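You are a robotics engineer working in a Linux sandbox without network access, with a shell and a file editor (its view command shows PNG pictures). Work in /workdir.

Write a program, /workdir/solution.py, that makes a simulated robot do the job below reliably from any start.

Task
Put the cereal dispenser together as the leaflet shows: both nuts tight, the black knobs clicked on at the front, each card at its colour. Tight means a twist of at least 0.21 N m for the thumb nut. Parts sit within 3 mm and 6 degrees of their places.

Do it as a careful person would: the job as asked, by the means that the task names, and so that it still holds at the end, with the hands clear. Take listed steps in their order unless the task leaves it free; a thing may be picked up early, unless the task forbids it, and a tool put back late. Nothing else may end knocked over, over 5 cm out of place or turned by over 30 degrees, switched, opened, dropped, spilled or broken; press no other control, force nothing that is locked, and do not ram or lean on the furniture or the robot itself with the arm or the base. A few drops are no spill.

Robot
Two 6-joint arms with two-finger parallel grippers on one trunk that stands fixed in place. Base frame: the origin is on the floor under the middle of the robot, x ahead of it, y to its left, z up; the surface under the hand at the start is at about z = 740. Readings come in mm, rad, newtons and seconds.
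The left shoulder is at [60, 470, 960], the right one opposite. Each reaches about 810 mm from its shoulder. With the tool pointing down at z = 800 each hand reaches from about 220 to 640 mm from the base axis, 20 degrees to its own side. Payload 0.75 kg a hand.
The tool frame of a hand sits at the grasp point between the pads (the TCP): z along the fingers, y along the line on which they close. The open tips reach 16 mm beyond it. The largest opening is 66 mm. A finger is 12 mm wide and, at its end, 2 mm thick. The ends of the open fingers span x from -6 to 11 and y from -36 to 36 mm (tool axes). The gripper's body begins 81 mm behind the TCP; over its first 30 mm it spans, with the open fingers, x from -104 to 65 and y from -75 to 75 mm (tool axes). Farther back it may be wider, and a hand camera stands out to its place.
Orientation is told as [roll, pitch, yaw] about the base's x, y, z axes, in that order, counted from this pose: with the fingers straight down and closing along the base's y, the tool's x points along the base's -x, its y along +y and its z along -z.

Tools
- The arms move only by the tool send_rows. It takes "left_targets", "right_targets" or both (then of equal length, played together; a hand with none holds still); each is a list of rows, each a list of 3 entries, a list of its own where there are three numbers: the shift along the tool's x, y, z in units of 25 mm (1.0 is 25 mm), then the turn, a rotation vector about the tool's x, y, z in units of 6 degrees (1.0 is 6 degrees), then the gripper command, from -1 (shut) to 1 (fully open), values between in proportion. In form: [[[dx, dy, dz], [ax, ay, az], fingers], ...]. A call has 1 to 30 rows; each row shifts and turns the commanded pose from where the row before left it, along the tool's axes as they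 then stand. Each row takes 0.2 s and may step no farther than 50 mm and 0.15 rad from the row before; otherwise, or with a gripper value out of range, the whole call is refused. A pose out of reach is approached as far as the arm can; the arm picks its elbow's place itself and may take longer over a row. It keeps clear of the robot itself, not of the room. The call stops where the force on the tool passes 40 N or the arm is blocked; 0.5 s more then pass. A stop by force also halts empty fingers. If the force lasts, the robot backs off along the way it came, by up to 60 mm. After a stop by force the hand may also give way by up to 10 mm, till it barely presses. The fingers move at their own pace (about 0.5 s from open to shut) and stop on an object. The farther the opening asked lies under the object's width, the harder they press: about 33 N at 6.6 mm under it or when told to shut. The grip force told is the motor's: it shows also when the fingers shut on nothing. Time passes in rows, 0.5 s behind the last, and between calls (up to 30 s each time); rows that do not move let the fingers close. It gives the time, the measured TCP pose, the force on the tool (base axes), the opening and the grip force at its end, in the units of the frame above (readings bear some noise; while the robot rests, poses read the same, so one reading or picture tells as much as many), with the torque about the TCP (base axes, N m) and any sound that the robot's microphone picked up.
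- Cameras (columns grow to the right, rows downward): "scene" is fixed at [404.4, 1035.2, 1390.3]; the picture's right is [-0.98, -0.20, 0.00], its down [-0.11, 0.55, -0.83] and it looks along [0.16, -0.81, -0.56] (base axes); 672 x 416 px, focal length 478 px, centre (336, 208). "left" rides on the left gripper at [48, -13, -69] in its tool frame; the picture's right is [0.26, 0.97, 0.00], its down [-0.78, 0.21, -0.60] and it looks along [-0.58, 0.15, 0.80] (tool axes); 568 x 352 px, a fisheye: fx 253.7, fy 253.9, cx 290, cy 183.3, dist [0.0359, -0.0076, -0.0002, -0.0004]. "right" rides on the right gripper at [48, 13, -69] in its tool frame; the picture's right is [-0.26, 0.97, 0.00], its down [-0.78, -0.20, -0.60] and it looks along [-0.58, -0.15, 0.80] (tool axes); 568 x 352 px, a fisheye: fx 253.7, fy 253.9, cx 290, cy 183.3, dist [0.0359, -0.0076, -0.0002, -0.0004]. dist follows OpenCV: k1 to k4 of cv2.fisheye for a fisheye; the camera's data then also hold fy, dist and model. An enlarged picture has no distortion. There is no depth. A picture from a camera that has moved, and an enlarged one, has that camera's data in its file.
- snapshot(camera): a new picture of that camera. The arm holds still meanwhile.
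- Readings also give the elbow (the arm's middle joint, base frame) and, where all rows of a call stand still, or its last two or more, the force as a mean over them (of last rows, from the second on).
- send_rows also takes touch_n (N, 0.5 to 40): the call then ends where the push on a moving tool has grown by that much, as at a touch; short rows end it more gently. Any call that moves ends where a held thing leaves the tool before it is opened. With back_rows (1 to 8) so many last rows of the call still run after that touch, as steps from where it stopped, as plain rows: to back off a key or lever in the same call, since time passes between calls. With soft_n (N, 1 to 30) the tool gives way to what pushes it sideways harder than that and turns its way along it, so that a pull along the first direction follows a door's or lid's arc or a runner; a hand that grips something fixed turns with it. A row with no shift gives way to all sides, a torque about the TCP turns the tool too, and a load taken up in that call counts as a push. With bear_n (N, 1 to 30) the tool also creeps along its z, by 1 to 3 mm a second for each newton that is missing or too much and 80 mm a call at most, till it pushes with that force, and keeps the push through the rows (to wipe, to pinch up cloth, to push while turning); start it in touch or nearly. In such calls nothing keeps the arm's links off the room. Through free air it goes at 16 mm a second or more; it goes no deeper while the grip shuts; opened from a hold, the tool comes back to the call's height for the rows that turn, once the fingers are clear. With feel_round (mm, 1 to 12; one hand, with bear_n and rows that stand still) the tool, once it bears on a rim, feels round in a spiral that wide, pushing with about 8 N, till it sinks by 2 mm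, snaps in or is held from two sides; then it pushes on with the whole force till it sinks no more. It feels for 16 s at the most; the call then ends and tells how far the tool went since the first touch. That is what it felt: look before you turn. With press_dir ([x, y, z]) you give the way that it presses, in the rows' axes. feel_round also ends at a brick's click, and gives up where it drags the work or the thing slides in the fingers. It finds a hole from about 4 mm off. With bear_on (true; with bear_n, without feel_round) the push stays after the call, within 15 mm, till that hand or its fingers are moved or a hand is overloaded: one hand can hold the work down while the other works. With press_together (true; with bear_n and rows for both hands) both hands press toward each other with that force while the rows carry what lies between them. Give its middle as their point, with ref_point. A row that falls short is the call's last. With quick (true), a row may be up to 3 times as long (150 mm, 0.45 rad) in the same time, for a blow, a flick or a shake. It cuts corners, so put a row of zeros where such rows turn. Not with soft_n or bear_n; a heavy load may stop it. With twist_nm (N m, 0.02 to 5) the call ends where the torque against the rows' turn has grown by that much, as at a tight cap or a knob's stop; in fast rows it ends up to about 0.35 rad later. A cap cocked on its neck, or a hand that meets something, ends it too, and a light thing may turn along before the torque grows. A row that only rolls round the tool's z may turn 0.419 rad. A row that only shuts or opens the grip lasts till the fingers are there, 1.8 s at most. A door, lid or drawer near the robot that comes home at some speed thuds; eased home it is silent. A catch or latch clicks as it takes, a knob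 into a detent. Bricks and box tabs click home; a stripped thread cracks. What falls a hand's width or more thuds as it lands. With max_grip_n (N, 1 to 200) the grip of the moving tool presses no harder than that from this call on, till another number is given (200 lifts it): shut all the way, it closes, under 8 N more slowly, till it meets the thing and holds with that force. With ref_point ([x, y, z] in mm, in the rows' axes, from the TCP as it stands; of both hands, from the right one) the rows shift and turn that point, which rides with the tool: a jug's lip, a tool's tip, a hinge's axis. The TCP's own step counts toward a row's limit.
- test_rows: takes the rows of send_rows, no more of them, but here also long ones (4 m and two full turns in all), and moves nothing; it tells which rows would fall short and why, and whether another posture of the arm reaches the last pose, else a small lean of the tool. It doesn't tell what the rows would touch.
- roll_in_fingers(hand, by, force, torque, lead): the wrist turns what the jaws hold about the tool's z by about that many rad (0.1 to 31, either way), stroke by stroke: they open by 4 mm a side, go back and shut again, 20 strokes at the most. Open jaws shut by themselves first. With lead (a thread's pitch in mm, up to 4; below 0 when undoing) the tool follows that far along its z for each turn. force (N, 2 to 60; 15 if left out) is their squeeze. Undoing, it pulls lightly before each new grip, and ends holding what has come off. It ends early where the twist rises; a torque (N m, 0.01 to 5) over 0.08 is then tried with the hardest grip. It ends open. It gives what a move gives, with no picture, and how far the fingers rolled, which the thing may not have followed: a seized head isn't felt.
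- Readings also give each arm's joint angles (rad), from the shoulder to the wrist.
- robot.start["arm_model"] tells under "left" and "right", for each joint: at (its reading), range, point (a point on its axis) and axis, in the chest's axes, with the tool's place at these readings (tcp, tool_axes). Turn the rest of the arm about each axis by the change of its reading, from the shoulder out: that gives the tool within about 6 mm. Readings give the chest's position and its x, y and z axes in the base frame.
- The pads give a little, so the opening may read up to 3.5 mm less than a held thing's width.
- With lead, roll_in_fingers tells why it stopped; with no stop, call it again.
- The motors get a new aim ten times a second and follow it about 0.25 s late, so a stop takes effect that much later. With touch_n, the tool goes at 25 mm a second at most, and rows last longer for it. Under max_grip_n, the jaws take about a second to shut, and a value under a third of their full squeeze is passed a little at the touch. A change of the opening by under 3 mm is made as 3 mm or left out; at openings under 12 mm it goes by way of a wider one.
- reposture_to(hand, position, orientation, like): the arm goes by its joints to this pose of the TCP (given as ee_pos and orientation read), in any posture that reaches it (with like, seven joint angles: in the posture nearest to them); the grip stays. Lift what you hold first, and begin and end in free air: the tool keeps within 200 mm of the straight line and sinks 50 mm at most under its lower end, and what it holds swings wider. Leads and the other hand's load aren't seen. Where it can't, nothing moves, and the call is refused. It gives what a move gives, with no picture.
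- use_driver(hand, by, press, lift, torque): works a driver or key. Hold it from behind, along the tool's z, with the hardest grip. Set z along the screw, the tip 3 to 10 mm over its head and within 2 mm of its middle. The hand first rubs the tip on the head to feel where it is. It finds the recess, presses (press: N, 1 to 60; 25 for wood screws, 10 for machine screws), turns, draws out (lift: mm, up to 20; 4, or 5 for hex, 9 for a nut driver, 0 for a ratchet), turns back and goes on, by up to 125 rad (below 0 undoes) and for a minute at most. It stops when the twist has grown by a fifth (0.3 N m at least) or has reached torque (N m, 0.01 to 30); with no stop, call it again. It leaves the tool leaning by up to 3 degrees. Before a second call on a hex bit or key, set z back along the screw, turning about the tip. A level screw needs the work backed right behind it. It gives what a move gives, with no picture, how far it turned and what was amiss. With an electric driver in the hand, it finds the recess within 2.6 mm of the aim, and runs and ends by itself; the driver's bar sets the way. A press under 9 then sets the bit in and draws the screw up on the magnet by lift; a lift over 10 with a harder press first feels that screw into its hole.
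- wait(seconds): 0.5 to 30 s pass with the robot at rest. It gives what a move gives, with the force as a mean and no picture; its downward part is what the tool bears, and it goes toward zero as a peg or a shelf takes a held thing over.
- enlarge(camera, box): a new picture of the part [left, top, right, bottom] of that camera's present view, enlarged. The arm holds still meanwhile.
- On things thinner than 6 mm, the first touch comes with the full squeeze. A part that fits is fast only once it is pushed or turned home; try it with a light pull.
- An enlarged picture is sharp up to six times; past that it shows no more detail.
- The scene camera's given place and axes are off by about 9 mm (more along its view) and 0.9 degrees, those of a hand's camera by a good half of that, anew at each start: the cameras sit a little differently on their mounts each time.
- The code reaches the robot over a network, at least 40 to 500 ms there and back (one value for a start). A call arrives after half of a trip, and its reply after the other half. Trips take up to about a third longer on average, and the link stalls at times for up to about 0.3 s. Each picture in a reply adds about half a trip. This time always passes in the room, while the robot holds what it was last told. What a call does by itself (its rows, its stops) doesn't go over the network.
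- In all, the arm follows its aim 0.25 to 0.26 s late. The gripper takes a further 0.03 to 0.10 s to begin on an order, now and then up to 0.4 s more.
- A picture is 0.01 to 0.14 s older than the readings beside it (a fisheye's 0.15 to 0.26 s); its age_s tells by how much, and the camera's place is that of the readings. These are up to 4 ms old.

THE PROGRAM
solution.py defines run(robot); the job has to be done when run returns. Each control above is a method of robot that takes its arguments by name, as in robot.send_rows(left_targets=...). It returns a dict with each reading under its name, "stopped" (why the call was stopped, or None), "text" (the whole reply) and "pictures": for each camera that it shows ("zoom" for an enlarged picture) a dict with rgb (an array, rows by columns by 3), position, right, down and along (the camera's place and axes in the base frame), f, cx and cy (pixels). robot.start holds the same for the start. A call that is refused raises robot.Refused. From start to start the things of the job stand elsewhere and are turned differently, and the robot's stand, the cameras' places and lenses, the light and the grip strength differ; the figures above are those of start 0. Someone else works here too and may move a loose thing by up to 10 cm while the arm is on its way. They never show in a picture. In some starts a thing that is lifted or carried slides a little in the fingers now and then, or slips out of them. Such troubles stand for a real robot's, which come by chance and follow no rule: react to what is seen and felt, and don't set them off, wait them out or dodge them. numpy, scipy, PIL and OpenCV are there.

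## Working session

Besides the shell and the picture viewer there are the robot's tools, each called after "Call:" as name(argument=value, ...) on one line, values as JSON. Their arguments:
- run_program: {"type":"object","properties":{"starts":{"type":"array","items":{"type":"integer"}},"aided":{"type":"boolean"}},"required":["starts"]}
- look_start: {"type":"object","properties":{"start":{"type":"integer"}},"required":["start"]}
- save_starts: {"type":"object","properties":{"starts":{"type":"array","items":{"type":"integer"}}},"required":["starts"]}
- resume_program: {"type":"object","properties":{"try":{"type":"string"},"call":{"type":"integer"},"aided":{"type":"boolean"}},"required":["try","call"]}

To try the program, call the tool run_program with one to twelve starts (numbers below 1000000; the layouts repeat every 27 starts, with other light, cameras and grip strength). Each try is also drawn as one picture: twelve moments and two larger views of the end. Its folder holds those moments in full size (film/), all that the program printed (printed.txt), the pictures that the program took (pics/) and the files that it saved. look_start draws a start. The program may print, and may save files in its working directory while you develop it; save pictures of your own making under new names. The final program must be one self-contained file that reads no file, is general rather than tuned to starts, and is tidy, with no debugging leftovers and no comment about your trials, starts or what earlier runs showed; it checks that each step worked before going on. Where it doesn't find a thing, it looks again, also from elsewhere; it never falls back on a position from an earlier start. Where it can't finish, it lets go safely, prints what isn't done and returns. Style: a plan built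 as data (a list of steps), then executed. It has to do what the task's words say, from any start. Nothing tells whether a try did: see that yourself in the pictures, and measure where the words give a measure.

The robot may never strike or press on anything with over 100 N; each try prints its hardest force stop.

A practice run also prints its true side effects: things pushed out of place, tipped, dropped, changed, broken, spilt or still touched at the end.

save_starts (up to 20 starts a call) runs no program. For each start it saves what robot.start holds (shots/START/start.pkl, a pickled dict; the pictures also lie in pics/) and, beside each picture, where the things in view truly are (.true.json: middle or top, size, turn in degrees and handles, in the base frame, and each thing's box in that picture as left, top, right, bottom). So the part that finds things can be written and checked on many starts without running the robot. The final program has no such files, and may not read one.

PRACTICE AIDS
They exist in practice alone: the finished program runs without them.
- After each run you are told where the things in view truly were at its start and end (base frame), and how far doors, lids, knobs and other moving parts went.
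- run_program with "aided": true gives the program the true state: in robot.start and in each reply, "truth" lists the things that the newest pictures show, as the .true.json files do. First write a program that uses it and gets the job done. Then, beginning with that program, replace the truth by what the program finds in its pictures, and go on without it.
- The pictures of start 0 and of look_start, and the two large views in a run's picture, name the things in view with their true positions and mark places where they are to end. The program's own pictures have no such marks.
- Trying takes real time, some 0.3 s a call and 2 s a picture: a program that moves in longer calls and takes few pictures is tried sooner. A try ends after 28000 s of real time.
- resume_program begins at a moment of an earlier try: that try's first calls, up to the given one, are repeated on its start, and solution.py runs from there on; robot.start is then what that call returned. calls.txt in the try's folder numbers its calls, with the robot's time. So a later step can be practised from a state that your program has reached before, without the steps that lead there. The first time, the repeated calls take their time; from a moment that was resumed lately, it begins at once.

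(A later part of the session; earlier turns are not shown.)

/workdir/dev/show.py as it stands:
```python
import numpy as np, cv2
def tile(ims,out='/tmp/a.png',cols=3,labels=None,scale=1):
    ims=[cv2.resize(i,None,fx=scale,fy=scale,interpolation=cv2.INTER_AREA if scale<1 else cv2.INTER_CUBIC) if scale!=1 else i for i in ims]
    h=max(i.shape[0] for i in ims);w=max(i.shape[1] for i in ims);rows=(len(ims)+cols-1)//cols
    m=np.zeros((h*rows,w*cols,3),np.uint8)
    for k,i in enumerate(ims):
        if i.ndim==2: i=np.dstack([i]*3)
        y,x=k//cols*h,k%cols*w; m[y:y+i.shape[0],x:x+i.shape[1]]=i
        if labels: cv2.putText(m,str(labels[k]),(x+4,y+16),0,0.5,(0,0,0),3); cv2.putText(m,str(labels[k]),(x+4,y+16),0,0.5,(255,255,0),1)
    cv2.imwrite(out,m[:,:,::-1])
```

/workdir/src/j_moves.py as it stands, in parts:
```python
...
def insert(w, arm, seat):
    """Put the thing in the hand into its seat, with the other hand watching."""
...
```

```bash
cd /workdir/runs; grep -v '\] \. ' 014_start52/log.txt | cut -c1-260
```

```text
[0 0s 0w] STEP 0 finding the parts
[13 13s 10w] fingers left 0.9 [ 38.6 -13.6 -69.7]
[13 13s 11w] bridge left 0.77
[27 42s 29w] fingers left 0.86 [ 38.5 -13.3 -70. ]
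[30 46s 33w] fingers right 0.88 [ 49.2   9.9 -70.8]
[30 46s 33w] bridge right 0.84
[44 76s 51w] fingers right 0.86 [ 49.4   9.9 -70.9]
[44 76s 61w] leaflet 0.54 [646.73 296.83]
[44 76s 64w] bri[347,-6,0,91] chu[349,-323,0,91] rac[290,-410,0,-93] sta[470,-26,1,-92] lid[506,460,0,79] lid[578,-397,0,43] chu[279,344,0,153] whe[336,237,0,-84] whe[413,-223,0,-105] pan[266,-29,0,88] lea[647,297,0,-94] hop[644,-184,0,31] hop[538,290,0,83] kn
[44 76s 64w] STEP 1 stand within reach
[44 76s 64w] drags (1, array([ 453.,  -26., -100.]), ['bridge']) (-1, array([433.,  -0., -88.]), ['bridge'])
[44 76s 64w] aside bridge (np.float64(3.3), 'right', 0, array([ 480., -328.]))
[52 100s 78w] gripped bridge right tilt 0 miss 0.3 width 58.1 of 59 33.6
[54 101s 80w] in hand bridge [ 0.3  0.  -1.1  0.1 -0.4  0.1] [0.79]
[56 108s 86w] in hand bridge [ 0.3  0.  -1.   0.  -0.4  0.1] [0.77]
[62 112s 90w] drags (1, array([ 453.,  -26., -100.]), []) (-1, array([433.,  -0., -88.]), [])
[68 122s 96w] gripped stand right tilt 0 miss 0.7 width 17.6 of 18 32.8
[68 122s 96w] drag 1 right 14 [469.88 -25.74 -91.31] [ 453.42  -26.46 -100.12]
[74 127s 102w] dragged to [456.36 -31.69] -97.6 hand said [460.47 -33.8 ] -100.8
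[74 127s 102w] drags (1, array([ 449.,  -27., -102.]), []) (-1, array([429.,   0., -90.]), [])
[82 136s 109w] gripped stand right tilt 0 miss 2.3 width 17.6 of 18 33.0
[82 136s 109w] drag 1 right 14 [456.36 -31.69 -97.09] [ 448.76  -26.59 -101.62]
[88 141s 114w] dragged to [451.46 -33.27] -99.7 hand said [454.04 -35.99] -102.2
[88 141s 115w] drags (-1, array([433.,  -0., -88.]), [])
[97 154s 124w] gripped stand left tilt 10 miss 0.7 width 17.6 of 18 32.9
[97 154s 124w] drag -1 left 14 [451.46 -33.27 -99.16] [433.18  -0.47 -88.09]
[98 156s 126w] CALL send_rows stopped in row 8 (left hand): the held thing left the tool; the commanded pose is now the measured one | left joints allow a turn about the tool's z of: [3.142, -2.793] stopped in row 8 (left hand): the held thing left the tool; t
[105 163s 132w] found again stand [443. -21.] 0.53
[105 163s 132w] dragged to [442.47 -21.34] -94.2 hand said [431.11  -1.88] -89.2
[105 163s 132w] drags (-1, array([433.,  -0., -88.]), [])
[117 180s 143w] gripped stand left tilt 10 miss 0.4 width 17.6 of 18 33.4
[117 180s 143w] drag -1 left 14 [442.47 -21.34 -93.71] [432.87  -0.43 -88.23]
[123 185s 149w] dragged to [432.7   -9.48] -88.9 hand said [427.63  -5.6 ] -89.4
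[123 185s 149w] bri[479,-325,0,45] chu[349,-323,0,91] rac[290,-410,0,-93] sta[433,-9,0,-89] lid[505,459,0,79] lid[578,-397,0,44] chu[278,343,0,153] whe[336,237,0,-84] whe[413,-224,0,-105] pan[265,-29,0,88] lea[647,297,0,-94] hop[643,-184,0,31] hop[537,289,0,83
[123 185s 149w] STEP 2 crumb pan in its recess
[123 185s 149w] ways pan 21 (0.9, 'left', 20, array([453.,  -9.])) None
[130 195s 157w] gripped pan left tilt 20 miss 0.5 width 55.1 of 55 33.0
[132 196s 159w] in hand pan [-0.1  0.5  2.9  3.9  0.1 -1.4] [0.65]
[137 207s 171w] in hand pan [ 0.3  0.3  2.7  3.4 -0.1 -1. ] [0.66 0.61]
[137 207s 171w] line up pan [ 4.61 -1.57 21.99 -0.61 -0.1   0.38]
[143 213s 176w] settled 1.26 [-1.25  0.14  8.93  0.15  0.34  0.07]
[146 213s 178w] in hand pan [-0.1  0.3  1.4  3.8  0.6 -0.7] [0.66 0.65]
[146 213s 178w] line up pan [-0.9  -0.37  8.69  0.27 -0.18 -0.24]
[149 216s 180w] settled 0.2 [ 0.11 -0.17  8.73  0.04  0.    0.07]
[150 217s 181w] sink 2.2 [-0.62 -0.03  3.43 -0.04  0.42  0.26] [ 3.1 -2.5  3.6]
[151 218s 182w] sink -2.5 [-2.17 -1.23  3.67 -0.09  0.42  0.01] [-17.4  19.2   7.8]
[155 219s 185w] in hand pan [ 0.2  0.3  0.9  3.7 -0.9 -0.6] [0.64 0.63]
[155 219s 185w] line up pan [-2.82 -2.76 10.54 -0.69  2.05 -0.36]
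[160 224s 189w] settled 0.46 [-0.07  0.32  8.41 -0.04 -0.42 -0.1 ]
[163 224s 191w] in hand pan [-0.3  0.4  1.1  3.9 -0.7 -0.7] [0.66 0.63]
[163 224s 191w] line up pan [-0.9  -0.02  8.77  0.19 -0.42  0.11]
[167 228s 194w] settled 0.21 [-0.36  0.19  7.97  0.08  0.04  0.02]
[168 229s 194w] sink 1.5 [-0.08  0.51  1.54  0.03  0.07 -0.13] [ 1.2 -1.3  3.3]
[169 230s 195w] sink -2.5 [-0.5   0.12  0.12  0.01  0.06 -0.18] [-3.8  7.3  4.1]
[172 230s 197w] in hand pan [-0.8  0.3  1.8  2.7 -0.3 -0.2] [0.76]
[172 230s 197w] seated pan 1 [-0.98 -0.11 -0.25 -1.4  -0.34 -0.21]
[174 233s 199w] STEP 3 telling the cards' colours
[177 238s 203w] colours card rightZ [136.  109.   43.5] [84. 54. 27.]
[181 242s 207w] colours stand rightZ [111.  89.  35.] [63. 45. 32.]
[181 242s 207w] card differences [0.11 0.26 0.  ] [ 0.21  0.27 -0.18]
[181 242s 207w] STEP 4 left card in its slot
[181 242s 207w] ways card 14 (1.4, 'right', 20, array([382.,  47.])) None
[187 251s 213w] gripped card right tilt 20 miss 0.6 width 2.9 of 4 33.1
[189 252s 216w] in hand card [-0.7 -0.2  2.5 -0.3  1.   0.1] [0.83]
[191 257s 222w] in hand card [-0.7 -0.2  2.5 -0.3  1.   0.1] [0.79 0.  ]
[191 257s 222w] line up card [  7.03  -2.94 219.85  -0.63   0.23   0.86]
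[198 263s 230w] settled 93.87 [  7.55  -2.04 249.17  -0.58   0.21   1.26]
[199 263s 230w] in hand card [-0.7 -0.2  2.5 -0.3  1.   0.1] [0.7 0. ]
[199 263s 230w] line up card [  7.61  -2.08 249.17  -0.58   0.21   1.28]
[199 263s 230w] TROUBLE left card in its slot a pose is out of reach
[201 265s 233w] ways card 1 (0.2, 'right', 20, array([382.,  48.])) None
[203 266s 234w] in hand card [-0.7 -0.2  2.5 -0.3  1.   0.1] [0.7 0. ]
[203 266s 234w] line up card [  7.18  -3.93 247.61  -0.84   0.07   1.45]
[203 266s 234w] TROUBLE left card in its slot a pose is out of reach
[205 268s 236w] ways card 1 (0.2, 'right', 20, array([382.,  48.])) None
[207 269s 238w] in hand card [-0.7 -0.2  2.5 -0.3  1.   0.1] [0.69 0.  ]
[207 269s 238w] line up card [  7.61  -4.27 244.76  -1.09  -0.24   1.44]
[207 269s 238w] TROUBLE left card in its slot a pose is out of reach
[209 271s 240w] ways card 1 (0.2, 'right', 20, array([382.,  48.])) None
[211 272s 242w] in hand card [-0.7 -0.2  2.5 -0.3  1.   0.1] [0.71 0.  ]
[211 272s 242w] line up card [  7.73  -6.42 246.37  -1.26  -0.28   1.53]
[211 272s 242w] TROUBLE left card in its slot a pose is out of reach
[213 275s 244w] ways card 1 (0.2, 'right', 20, array([382.,  48.])) None
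[215 275s 246w] in hand card [-0.7 -0.2  2.5 -0.3  1.   0.1] [0.72 0.  ]
[215 275s 246w] line up card [  7.87  -7.17 246.04  -1.37  -0.29   1.69]
[215 275s 246w] TROUBLE left card in its slot a pose is out of reach
[217 278s 248w] ways card 1 (0.2, 'right', 20, array([382.,  48.])) None
[219 278s 249w] in hand card [-0.7 -0.2  2.5 -0.3  1.   0.1] [0.71 0.  ]
[219 278s 249w] line up card [  7.68  -7.29 247.02  -1.34  -0.17   1.74]
[219 278s 249w] TROUBLE left card in its slot a pose is out of reach
[219 278s 249w] FAILED 4 left card in its slot
[219 278s 249w] END bri[479,-326,0,45] chu[349,-323,0,91] rac[292,-411,0,-93] sta[433,-10,0,-89] lid[506,459,0,79] lid[577,-397,0,43] chu[279,344,0,153] whe[336,237,0,-84] whe[413,-223,0,-105] pan[453,-9,6,91] lea[647,297,0,-94] hop[643,-184,0,31] hop[538,289,
```

```bash
cd /workdir/runs; grep -v '\] \. ' 014_start43/log.txt | cut -c1-200 | sed -n 10,45p; echo; grep -v '\] \. ' 014_start39/log.txt | cut -c1-170 | sed -n 10,75p; echo;  grep -v '\] \. ' 014_start60/log.txt | cut -c1-200 | sed -n 10,32p; sed -n 186,193p 014_start52/calls.txt | cut -c1-250
```

```text
[45 99s 75w] STEP 1 stand within reach
[45 99s 75w] drags (1, array([ 452.,    1., -103.]), ['bridge', 'wheel']) (-1, array([428.,   0., -90.]), ['bridge', 'wheel'])
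[45 99s 75w] aside bridge (np.float64(3.8), 'left', 0, array([352., 520.]))
[54 128s 90w] gripped bridge left tilt 0 miss 0.4 width 58.3 of 59 26.2
[56 129s 93w] in hand bridge [-0.4  0.1  1.3 -0.5 -0.1  0.2] [0.78]
[59 139s 101w] in hand bridge [-0.5  0.   1.4 -0.6 -0.   0.2] [0.73]
[65 146s 108w] drags (1, array([ 452.,    1., -103.]), ['wheel']) (-1, array([428.,   0., -90.]), ['wheel'])
[65 146s 108w] aside wheel (np.float64(1.2), 'right', 0, array([ 464., -248.]))
[74 163s 118w] gripped wheel right tilt 0 miss 0.5 width 23.8 of 24.6 26.1
[76 164s 121w] in hand wheel [ 0.4  0.1  0.2 -1.5 -0.3 -0.5] [0.62]
[78 168s 124w] in hand wheel [ 0.4  0.  -0.2 -1.9 -0.3 -0.4] [0.65]
[84 175s 131w] drags (1, array([ 453.,    1., -103.]), []) (-1, array([428.,   0., -90.]), [])
[94 194s 143w] gripped stand right tilt 20 miss 1.0 width 17.7 of 18 25.6
[94 194s 143w] drag 1 right 14 [487.74  77.03 -89.87] [ 452.52    1.15 -103.32]
[95 197s 145w] CALL send_rows stopped in row 7 (right hand): the held thing left the tool; the commanded pose is now the measured one | right joints allow a turn about the tool's z of: [2.793, -3.316]
[99 201s 149w] dragged to [475.61  31.89] -95.4 hand said [464.35  35.16] -98.4
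[99 201s 149w] drags (1, array([ 453.,  -11., -103.]), []) (-1, array([429.,   0., -90.]), [])
[109 218s 162w] gripped stand right tilt 10 miss 1.1 width 0.0 of 18 19.8
[109 218s 162w] TROUBLE stand within reach the fingers missed the stand
[112 222s 164w] drags (1, array([ 453.,  -11., -103.]), []) (-1, array([429.,   0., -90.]), [])
[121 238s 174w] gripped stand right tilt 10 miss 0.5 width 0.0 of 18 20.7
[121 238s 174w] TROUBLE stand within reach the fingers missed the stand
[124 242s 176w] drags (1, array([ 453.,  -11., -103.]), []) (-1, array([429.,   0., -90.]), [])
[132 255s 184w] gripped stand right tilt 10 miss 1.4 width 0.0 of 18 18.6
[132 255s 184w] TROUBLE stand within reach the fingers missed the stand
[135 259s 187w] drags (1, array([ 453.,  -11., -103.]), []) (-1, array([429.,   0., -90.]), [])
[144 273s 196w] gripped stand right tilt 10 miss 0.5 width 0.0 of 18 20.3
[144 273s 196w] TROUBLE stand within reach the fingers missed the stand
[147 278s 198w] drags (1, array([ 453.,  -11., -103.]), []) (-1, array([429.,   0., -90.]), [])
[156 292s 208w] gripped stand right tilt 10 miss 0.5 width 0.0 of 18 20.4
[156 292s 208w] TROUBLE stand within reach the fingers missed the stand
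[159 297s 210w] drags (1, array([ 453.,  -11., -103.]), []) (-1, array([429.,   0., -90.]), [])
[169 313s 221w] gripped stand right tilt 10 miss 0.9 width 0.0 of 18 17.8
[169 313s 221w] TROUBLE stand within reach the fingers missed the stand
[169 313s 221w] FAILED 1 stand within reach
[169 313s 221w] END bri[351,517,0,-165] sta[476,28,0,-95] lid[489,442,0,23] lid[567,-359,0,65] rac[343,-335,0,-91] chu[641,97,0,43] chu[640,-17,0,54] whe[463,-246,0,-105] pan[264,72,0,89] whe[373,261,

[43 92s 72w] STEP 1 stand within reach
[43 92s 72w] drags (-1, array([455.,  -1., -78.]), ['bridge', 'chute']) (1, array([432.,   0., -90.]), ['bridge', 'chute'])
[43 92s 72w] aside bridge (np.float64(2.6), 'left', 10, array([496., 424.]))
[53 121s 89w] gripped bridge left tilt 10 miss 1.2 width 58.3 of 59 32.7
[55 122s 91w] in hand bridge [-0.9  0.  -1.  -0.4 -0.3  0. ] [0.81]
[58 131s 99w] in hand bridge [-1.  -0.  -0.9 -0.4 -0.3  0.1] [0.73]
[64 138s 106w] drags (-1, array([455.,  -1., -78.]), ['chute']) (1, array([432.,   0., -90.]), ['chute'])
[64 138s 106w] aside chute (np.float64(2.5), 'left', 0, array([416., 216.]))
[72 152s 115w] gripped chute left tilt 0 miss 0.6 width 56.8 of 58 33.0
[74 154s 117w] in hand chute [-0.7 -0.1 -0.1  0.1  0.   0.3] [0.73]
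[76 157s 121w] in hand chute [-0.7 -0.1 -0.  -0.   0.   0.2] [0.69]
[81 164s 126w] drags (-1, array([455.,  -1., -78.]), []) (1, array([432.,   0., -90.]), [])
[91 179s 136w] gripped stand left tilt 10 miss 1.2 width 17.7 of 18 33.1
[91 179s 136w] drag -1 left 14 [476.22 -25.18 -87.77] [455.36  -1.48 -78.08]
[92 182s 139w] CALL send_rows stopped in row 7 (left hand): the held thing left the tool; the commanded pose is now the measured one | left joints allow a turn about the 
[96 186s 143w] dragged to [462.2   -0.95] -82.7 hand said [456.19  -2.15] -78.6
[96 186s 143w] drags (1, array([440.,   1., -94.]), []) (-1, array([431.,  -0., -89.]), [])
[106 204s 156w] gripped stand right tilt 10 miss 1.2 width 17.7 of 18 33.1
[106 204s 156w] drag 1 right 14 [462.2   -0.95 -82.24] [440.11   1.2  -94.12]
[112 211s 164w] dragged to [442.95 -13.64] -91.3 hand said [451.21 -13.79] -95.6
[112 211s 164w] bri[496,422,0,165] sta[443,-14,0,-91] lid[311,350,0,65] lid[622,-467,0,62] chu[416,216,0,75] chu[618,-8,0,120] rac[360,-425,0,-64] whe[298,212,0,-74] pan[
[112 211s 164w] STEP 2 crumb pan in its recess
[112 211s 164w] ways pan 22 (1.0, 'right', 20, array([463., -14.])) None
[121 226s 173w] gripped pan right tilt 20 miss 1.4 width 54.5 of 55 33.0
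[123 228s 176w] in hand pan [-2.  -0.8 -0.3  0.1 -2.1 -0.8] [0.65]
[131 246s 195w] in hand pan [-3.2 -0.8 -3.4  0.3 -3.3 -1.8] [0.62 0.49]
[131 246s 195w] line up pan [ 1.99  5.98 24.3   0.27 -1.11  0.83]
[137 255s 203w] settled 0.88 [-0.62 -0.62  9.06 -0.22 -0.04  0.01]
[140 255s 207w] in hand pan [-2.1 -1.1 -5.8 -0.9 -7.7 -0.1] [0.66 0.61]
[140 255s 207w] line up pan [-2.46 -0.48 10.54  1.54 -4.36 -1.36]
[146 264s 214w] settled 1.59 [-0.11  1.59  8.47  0.26  0.1   0.1 ]
[149 264s 217w] in hand pan [-2.7 -1.2 -6.3 -0.5 -7.7  0.1] [0.63 0.8 ]
[149 264s 217w] line up pan [ 0.78  1.69  9.12 -0.01  0.12 -0.13]
[154 272s 223w] settled 1.98 [ 1.6  -1.16 11.7  -0.11 -0.26 -0.03]
[155 273s 224w] sink 5.2 [ 0.79 -1.27  7.04 -0.24 -0.15  0.07] [ -8.3 -10.1   4.6]
[156 274s 226w] sink 0.5 [ 1.68 -2.14  7.16 -0.43 -0.31  0.16] [6.2 5.5 7.5]
[160 276s 230w] in hand pan [-2.6 -1.2 -6.2 -0.3 -7.7  0. ] [0.64 0.63]
[160 276s 230w] line up pan [ 1.56 -2.01  8.67 -0.62 -0.39  0.2 ]
[165 284s 236w] settled 1.75 [ 0.11 -1.52  8.74 -0.12 -0.12 -0.07]
[166 285s 238w] sink 2.2 [ 1.6  -1.51  5.91 -0.51 -0.52 -0.16] [9.  7.7 7.8]
[170 286s 242w] in hand pan [-2.4 -1.3 -6.3 -0.4 -7.7  0. ] [0.64 0.62]
[170 286s 242w] line up pan [ 1.19 -1.04  7.34 -0.36 -0.4  -0.12]
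[171 290s 244w] settled 0.28 [ 0.23 -0.31  8.15 -0.05  0.01 -0.01]
[172 291s 246w] sink 1.6 [ 0.69 -0.95  6.25 -0.22 -0.13 -0.08] [-15.7 -17.    6.3]
[176 292s 250w] in hand pan [-2.3 -1.2 -6.8  0.1 -7.9 -0.2] [0.64 0.64]
[176 292s 250w] line up pan [ 0.96 -1.64  9.43 -0.82 -0.48  0.52]
[181 300s 256w] settled 1.44 [ 1.32 -0.56 10.56 -0.05 -0.16  0.03]
[182 301s 257w] sink 4.1 [ 0.67 -0.01  8.54 -0.31 -0.46 -0.12] [13.9 11.2 11.1]
[186 302s 261w] in hand pan [-2.  -1.3 -6.5 -0.2 -7.8  0. ] [0.66 0.77]
[186 302s 261w] line up pan [-0.15  1.36  7.35  0.25 -0.27 -0.44]
[191 310s 268w] settled 0.36 [-0.87  0.17  8.7  -0.16 -0.13 -0.27]
[192 312s 269w] sink 2.2 [-0.35  0.22  7.76 -0.32 -0.38  0.09] [-14.8 -15.    7.3]
[196 313s 273w] in hand pan [-2.2 -1.2 -6.4 -0.6 -7.7  0. ] [0.66 0.64]
[196 313s 273w] line up pan [-0.14  0.21  8.    0.07 -0.2   0.09]
[201 320s 280w] settled 0.9 [ 0.17 -1.09  7.65 -0.19  0.22 -0.07]
[202 322s 281w] sink 1.1 [ 1.8  -1.66  6.41 -0.28 -0.09  0.22] [-19.1 -20.4   6.4]
[206 323s 285w] in hand pan [-2.2 -1.2 -6.3 -0.4 -7.9 -0. ] [0.65 0.62]
[206 323s 285w] line up pan [ 2.18 -1.49 10.1  -0.55 -0.41  0.28]
[211 330s 291w] settled 1.48 [-1.8   1.27  6.91  0.17  0.06 -0.18]
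[214 330s 294w] in hand pan [-1.7 -1.2 -6.7 -0.5 -7.8  0. ] [0.64 0.78]
[214 330s 294w] line up pan [-2.79  0.98  7.68  0.24  0.16 -0.15]
[219 338s 300w] settled 0.26 [-0.23  1.46  7.96  0.05  0.11  0.14]
[220 340s 301w] sink 1.5 [ 2.54  0.37  8.84 -0.47 -0.66  0.07] [6.5 6.5 8.7]
[224 340s 305w] in hand pan [-1.9 -1.2 -6.6 -0.6 -7.9  0.1] [0.64 0.69]
[224 340s 305w] line up pan [ 3.1   0.58  8.3  -0.47 -0.93 -0.03]
[230 350s 312w] settled 0.25 [-0.76 -1.06  8.07  0.06  0.08  0.22]

[42 74s 62w] STEP 1 stand within reach
[42 74s 62w] drags (-1, array([521., -64., -34.]), ['bridge']) (1, array([ 426., -121.,  -88.]), ['bridge', 'knob']) (-1, array([429.,   0., -90.]), ['bridge', 'wheel', 'knob'])
[42 74s 62w] aside bridge (np.float64(6.1), 'left', 40, array([384., 376.]))
[51 100s 76w] gripped bridge left tilt 40 miss 0.3 width 58.2 of 59 33.2
[54 101s 78w] in hand bridge [-1.   0.1 -0.1 -0.  -0.2  0.3] [0.71]
[57 109s 86w] in hand bridge [-1.  -0.  -0.1  0.  -0.2  0.4] [0.71]
[63 114s 90w] drags (-1, array([521., -65., -34.]), []) (1, array([ 426., -121.,  -87.]), ['knob']) (-1, array([429.,   0., -90.]), ['wheel', 'knob'])
[69 125s 97w] gripped stand right tilt 20 miss 0.6 width 17.7 of 18 32.6
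[69 125s 97w] drag -1 right 14 [ 600.35 -125.72  -28.4 ] [521.37 -64.68 -34.13]
[74 132s 104w] dragged to [ 574.68 -104.04] -29.8 hand said [ 561.38 -120.75] -39.6
[74 132s 104w] drags (-1, array([530., -82., -28.]), []) (-1, array([472., -11., -41.]), ['wheel', 'knob']) (1, array([420., -79., -81.]), ['wheel', 'knob']) (-1, array([430.,  -0., -90.]), ['wheel', 
[81 141s 110w] gripped stand right tilt 20 miss 0.7 width 17.7 of 18 33.7
[81 141s 110w] drag -1 right 14 [ 574.68 -104.04  -29.68] [530.44 -82.42 -28.26]
[87 148s 117w] dragged to [551.91 -92.33] -26.8 hand said [ 546.6  -101.27] -30.1
[87 148s 117w] drags (-1, array([522., -59., -34.]), []) (1, array([ 427., -120.,  -88.]), ['knob']) (-1, array([429.,   0., -90.]), ['wheel', 'knob'])
[96 157s 124w] gripped stand right tilt 20 miss 0.9 width 17.7 of 18 32.5
[96 157s 124w] drag -1 right 14 [551.91 -92.33 -26.66] [522.27 -58.83 -34.09]
[101 163s 130w] dragged to [542.79 -74.74] -30.6 hand said [539.58 -81.54] -36.2
[101 163s 130w] drags (1, array([ 502., -100.,  -55.]), ['knob']) (-1, array([472.,   2., -67.]), ['wheel', 'knob']) (1, array([429.,  -0., -89.]), ['wheel', 'knob'])
[101 163s 130w] aside knob (np.float64(0.6), 'left', 0, array([432., 264.]))
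[104 178s 139w] CALL send_rows stopped in row 27 (left hand): the force on the tool passed its limit at 40 N (the readings are from after the stop) (hand on the other arm); the commanded pose is now t
[104 178s 139w] TROUBLE stand within reach the left arm stopped: stopped in row 27 (left hand): the force on the tool passed its limit at 40 N (the readings are from after the stop) (hand on the other
[106 180s 141w] drags (1, array([ 502., -100.,  -55.]), ['knob']) (-1, array([472.,   2., -67.]), ['wheel', 'knob']) (1, array([429.,  -0., -89.]), ['wheel', 'knob'])
186 249.7 s send_rows
187 250.6 s send_rows
188 252.4 s send_rows
189 252.4 s enlarge
190 256.9 s send_rows
191 257.1 s enlarge
192 258.0 s send_rows
193 258.8 s send_rows
```

```bash
cd /workdir/runs; ls 014_start60/film 014_start60/*.jpg 014_start52/*.jpg | tr '\n' ' '; grep '\] \. see' 014_start43/log.txt | sed -n 8,16p | cut -c1-200;  grep '\] \. see' 014_start39/log.txt | sed -n 12,30p | cut -c1-230
```

```text
014_start52/v0044_survey.jpg 014_start52/v0046_bridge.jpg 014_start52/v0054_bridge.jpg 014_start52/v0056_bridge.jpg 014_start52/v0062_bridge.jpg 014_start52/v0065_stand.jpg 014_start52/v0074_stand.jpg 014_start52/v0077_stand.jpg 014_start52/v0088_stand.jpg 014_start52/v0091_stand.jpg 014_start52/v0102_stand.jpg 014_start52/v0111_stand.jpg 014_start52/v0123_stand.jpg 014_start52/v0125_pan.jpg 014_start52/v0132_pan.jpg 014_start52/v0137_stand.jpg 014_start52/v0146_stand.jpg 014_start52/v0155_stand.jpg 014_start52/v0163_stand.jpg 014_start52/v0172_pan.jpg 014_start52/v0177_card.jpg 014_start52/v0181_stand.jpg 014_start52/v0184_rack.jpg 014_start52/v0189_card.jpg 014_start52/v0191_stand.jpg 014_start52/v0199_stand.jpg 014_start52/v0203_stand.jpg 014_start52/v0207_stand.jpg 014_start52/v0211_stand.jpg 014_start52/v0215_stand.jpg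 014_start52/v0219_stand.jpg 014_start60/v0042_survey.jpg 014_start60/v0045_bridge.jpg 014_start60/v0054_bridge.jpg 014_start60/v0057_bridge.jpg 014_start60/v0063_bridge.jpg 014_start60/v0066_stand.jpg 014_start60/v0074_stand.jpg 014_start60/v0076_stand.jpg 014_start60/v0087_stand.jpg 014_start60/v0090_stand.jpg 014_start60/v0101_stand.jpg 014_start60/v0111_knob.jpg 014_start60/v0121_knob.jpg 014_start60/v0131_knob.jpg 014_start60/v0141_knob.jpg 014_start60/v0151_knob.jpg  014_start60/film: 00_0s.png 01_16s.png 02_32s.png 03_53s.png 04_73s.png 05_108s.png 06_121s.png 07_144s.png 08_172s.png 09_205s.png 10_228s.png 11_257s.png [84 175s 131w] . see wheel rightZ 0.68/436 [-1.7 -1.6 -0.  -0.1 -0.1 -0.2] sceneZ 0.63/191 [-0.2 -0.4  0.1 -0.  -0.1 -0. ]
[87 181s 136w] . see stand right 0.69/299 [-1.5  0.   0.4  0.1 -0.2 -0.1] sceneZ 0.65/507 [ 1.5  0.5  0.  -0.   0.   0.2]
[99 201s 149w] . see stand sceneZ 0.43/517 [13.  -3.   0.1 -0.   0.   3.1] right 0.32/312 [ 0.8 -0.5  0.6  0.  -0.1  0.2]
[104 208s 157w] . see stand right 0.28/290 [-0.4  0.2  1.2  0.  -0.   0. ] sceneZ 0.45/514 [ 0.1 -2.3 -0.  -0.   0.   0.2]
[116 228s 169w] . see stand right 0.28/285 [-0.8  0.7  1.1  0.1  0.   0.2] sceneZ 0.46/519 [-0.  -1.1 -0.   0.   0.   0. ]
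[127 245s 180w] . see stand right 0.28/281 [-0.2  0.9  1.3  0.1  0.  -0. ] sceneZ 0.45/520 [ 0.  -0.4 -0.   0.   0.   0. ]
[138 262s 190w] . see stand right 0.27/284 [ 0.2  1.6  1.4  0.1 -0.   0.2] sceneZ 0.46/520 [ 0. -0. -0.  0.  0.  0.]
[151 283s 203w] . see stand right 0.26/286 [-0.5  0.7  1.5  0.1 -0.1 -0.1] sceneZ 0.46/520 [ 0.1 -0.  -0.   0.   0.   0. ]
[163 302s 215w] . see stand right 0.27/286 [-0.9  0.3  0.9  0.1 -0.  -0.3] sceneZ 0.46/517 [ 0.  0. -0.  0.  0. -0.]
[112 211s 164w] . see stand sceneZ 0.64/420 [-7.9 -0.2  0.  -0.   0.   4.4] right 0.63/376 [-1.1 -0.7  0.8  0.1  0.  -0.1]
[115 217s 168w] . see pan right 0.61/228 [-4.3  4.7 -3.  -0.2  0.2 -0.4] sceneZ 0.48/218 [ 1.  -3.9 -0.1 -0.   0.   0.3]
[123 228s 176w] . see pan right 0.65/279 [ 0.8  2.4  1.   2.1 -0.2  0.7]
[131 246s 195w] . see stand right 0.26/156 [ 0.4  0.2  0.3  0.  -0.2  0.3] sceneZ 0.62/322 [-0.1  0.5  0.  -0.  -0.   0.1] leftZ 0.58/448 [-2.2 -0.1 -0.  -0.   0.1 -0.3]
[131 246s 195w] . see pan right 0.49/282 [ 0.2 -0.4  3.5  1.5 -0.4  1.1] sceneZ 0.44/217 [-0.9  0.4 -0.7 -0.4 -0.1 -0.5] leftZ 0.21/318 [-0.5 -0.3  2.1  1.   0.   0.1]
[140 255s 206w] . see stand right 0.38/141 [-0.   0.2  0.2  0.  -0.1  0.2] sceneZ 0.66/363 [ 0.   0.  -0.  -0.  -0.  -0.1] leftZ 0.60/441 [-0.3  0.1  0.3 -0.   0.  -0.1]
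[140 255s 207w] . see pan right 0.57/260 [ 0.3  1.9  2.   4.   0.  -1.4] sceneZ 0.56/204 [-0.  -3.8 -0.2  0.6 -0.  -0.1] leftZ 0.61/281 [ 0.3 -0.3 -0.7 -0.2  1.8  0.2]
[149 264s 217w] . see stand right 0.44/111 [ 0.1  0.3 -0.1  0.1 -0.1  0. ] sceneZ 0.60/325 [-0.  -0.2 -0.  -0.  -0.   0. ] leftZ 0.63/421 [-0.3  0.2  0.3 -0.  -0.  -0.1]
[149 264s 217w] . see pan right 0.63/272 [ 0.3 -0.1  0.7 -0.1 -1.1 -0.3] sceneZ 0.80/200 [-0.5  0.7 -0.2 -0.2  0.3  0. ] leftZ 0.59/297 [ 0.1 -0.  -0.2  0.3  0.7 -0.1]
[160 276s 230w] . see stand right 0.42/160 [-0.1 -0.  -0.3  0.  -0.1  0. ] sceneZ 0.64/334 [ 0.1  0.1 -0.  -0.  -0.   0. ] leftZ 0.61/441 [-0.2  0.   0.2 -0.  -0.  -0.1]
[160 276s 230w] . see pan right 0.63/275 [ 0.2  0.1  0.  -0.1 -0.7  0. ] sceneZ 0.55/198 [-0.2 -0.1 -0.1 -0.1 -0.3  0. ] leftZ 0.59/288 [-0.1  0.  -0.4  0.3  0.9 -0.1]
[170 286s 242w] . see stand right 0.49/139 [ 0.6  0.3  0.4  0.1 -0.2  0. ] sceneZ 0.64/335 [-0.2 -0.  -0.1 -0.  -0.   0. ] leftZ 0.62/433 [-0.3 -0.   0.2 -0.  -0.  -0. ]
[170 286s 242w] . see pan right 0.62/273 [ 0.2 -0.2  0.2 -0.1 -0.6 -0. ] sceneZ 0.55/199 [-0.3 -0.1 -0.1 -0.1 -0.4  0.1] leftZ 0.57/298 [-0.1  0.  -0.4  0.1  1.1 -0.1]
[176 292s 250w] . see stand right 0.58/148 [-1.8 -0.3 -0.  -0.1  0.3 -0.4] sceneZ 0.64/337 [ 1.2  0.2  0.1 -0.  -0.1  0.3] leftZ 0.60/440 [ 0.1  0.   0.2 -0.   0.   0. ]
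[176 292s 250w] . see pan right 0.64/273 [ 0.1  0.1  0.1 -0.  -0.6 -0. ] sceneZ 0.55/198 [-0.1  0.9 -0.1 -0.2 -0.4  0. ] leftZ 0.60/285 [ 0.2 -0.8  1.1  0.7  0.3  0.1]
[186 302s 261w] . see stand right 0.43/112 [ 0.7  0.2 -0.2  0.1 -0.1  0.3] sceneZ 0.66/337 [-0.1 -0.  -0.  -0.  -0.  -0.1] leftZ 0.64/416 [-0.2  0.   0.1 -0.  -0.  -0.1]
[186 302s 261w] . see pan right 0.61/271 [ 0.1 -0.2 -0.3 -0.2 -0.5 -0.1] sceneZ 0.77/199 [-0.6 -0.1 -0.2 -0.2  0.5  0.1] leftZ 0.60/298 [ 0.   0.1 -0.3  0.3  0.6 -0.2]
[196 313s 273w] . see stand right 0.45/140 [ 0.3  0.1 -0.1  0.1 -0.1  0.2] sceneZ 0.66/351 [-0.1 -0.1 -0.  -0.  -0.  -0.1] leftZ 0.61/436 [-0.2 -0.1  0.1 -0.   0.  -0.1]
[196 313s 273w] . see pan right 0.64/271 [ 0.1 -0.1  0.1 -0.1 -0.6  0. ] sceneZ 0.63/200 [-1.1  0.2 -0.5 -0.3  1.1  0.2] leftZ 0.60/300 [ 0.   0.1 -0.3  0.3  0.5 -0.2]
```

View /workdir/runs/014_start60/film.png

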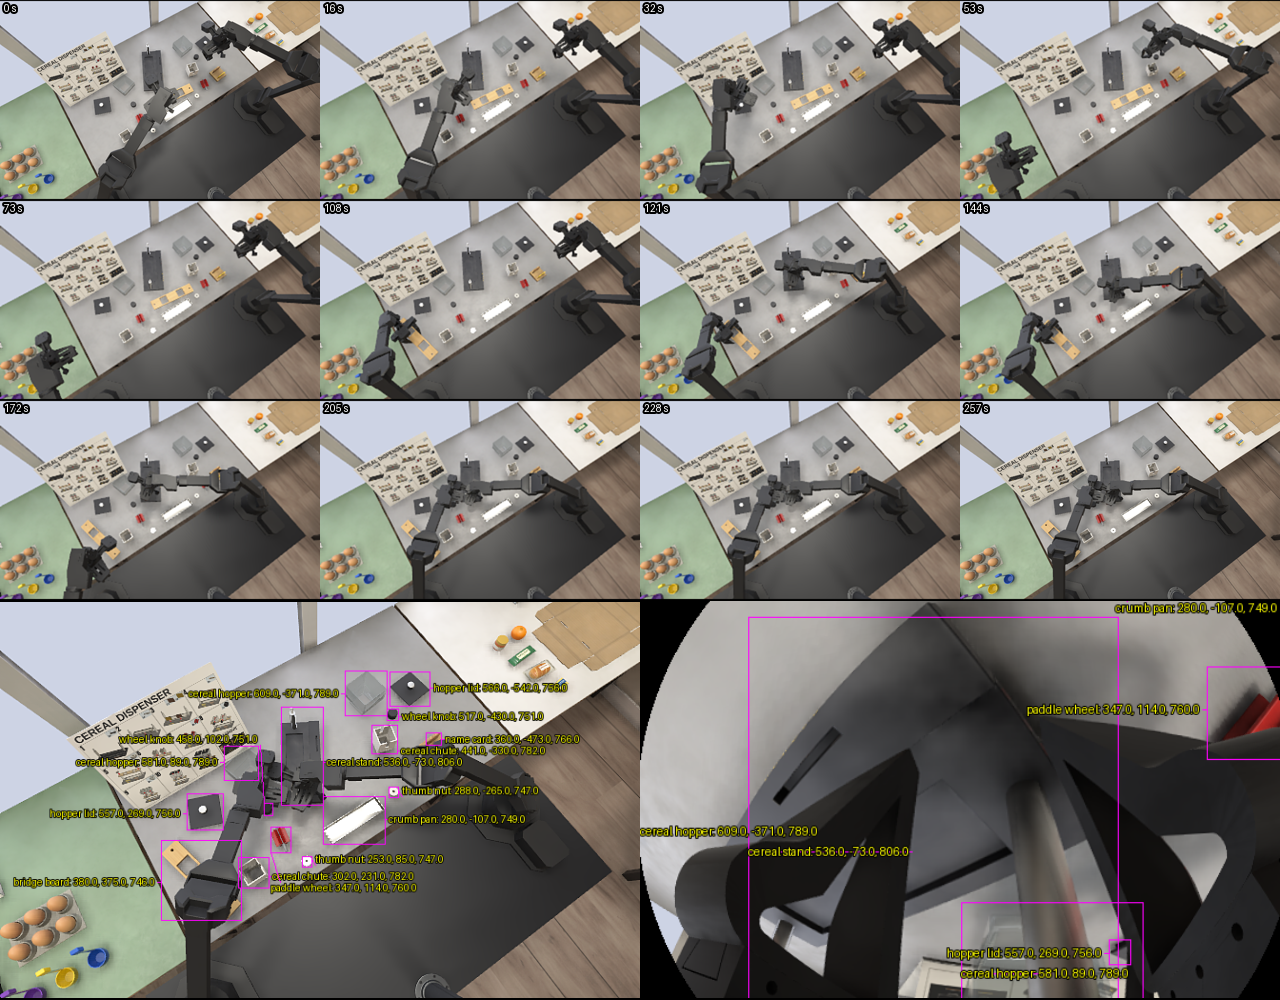

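View /workdir/runs/014_start52/film.png

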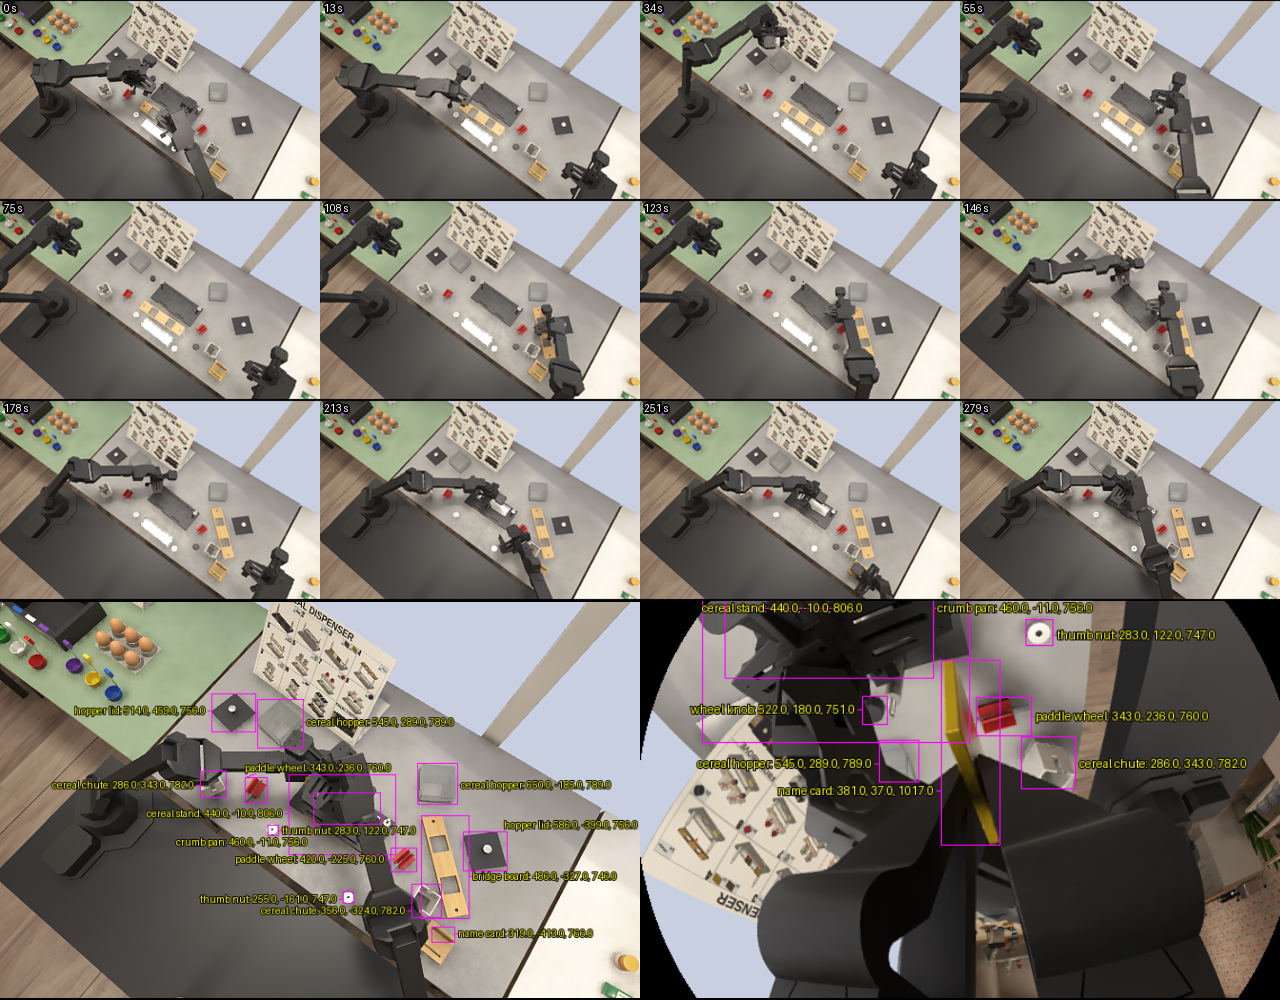

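```bash
cd /workdir/runs; python - <<'E'
import sys; sys.path.insert(0,'/workdir/dev')
from show import *
f=['014_start39/v0115_pan.jpg','014_start39/v0131_stand.jpg','014_start39/v0160_stand.jpg','014_start43/v0104_stand.jpg']
tile([cv2.imread(x)[:,:,::-1] for x in f],'/tmp/a.png',1)
E
```

```text
(no output)
```

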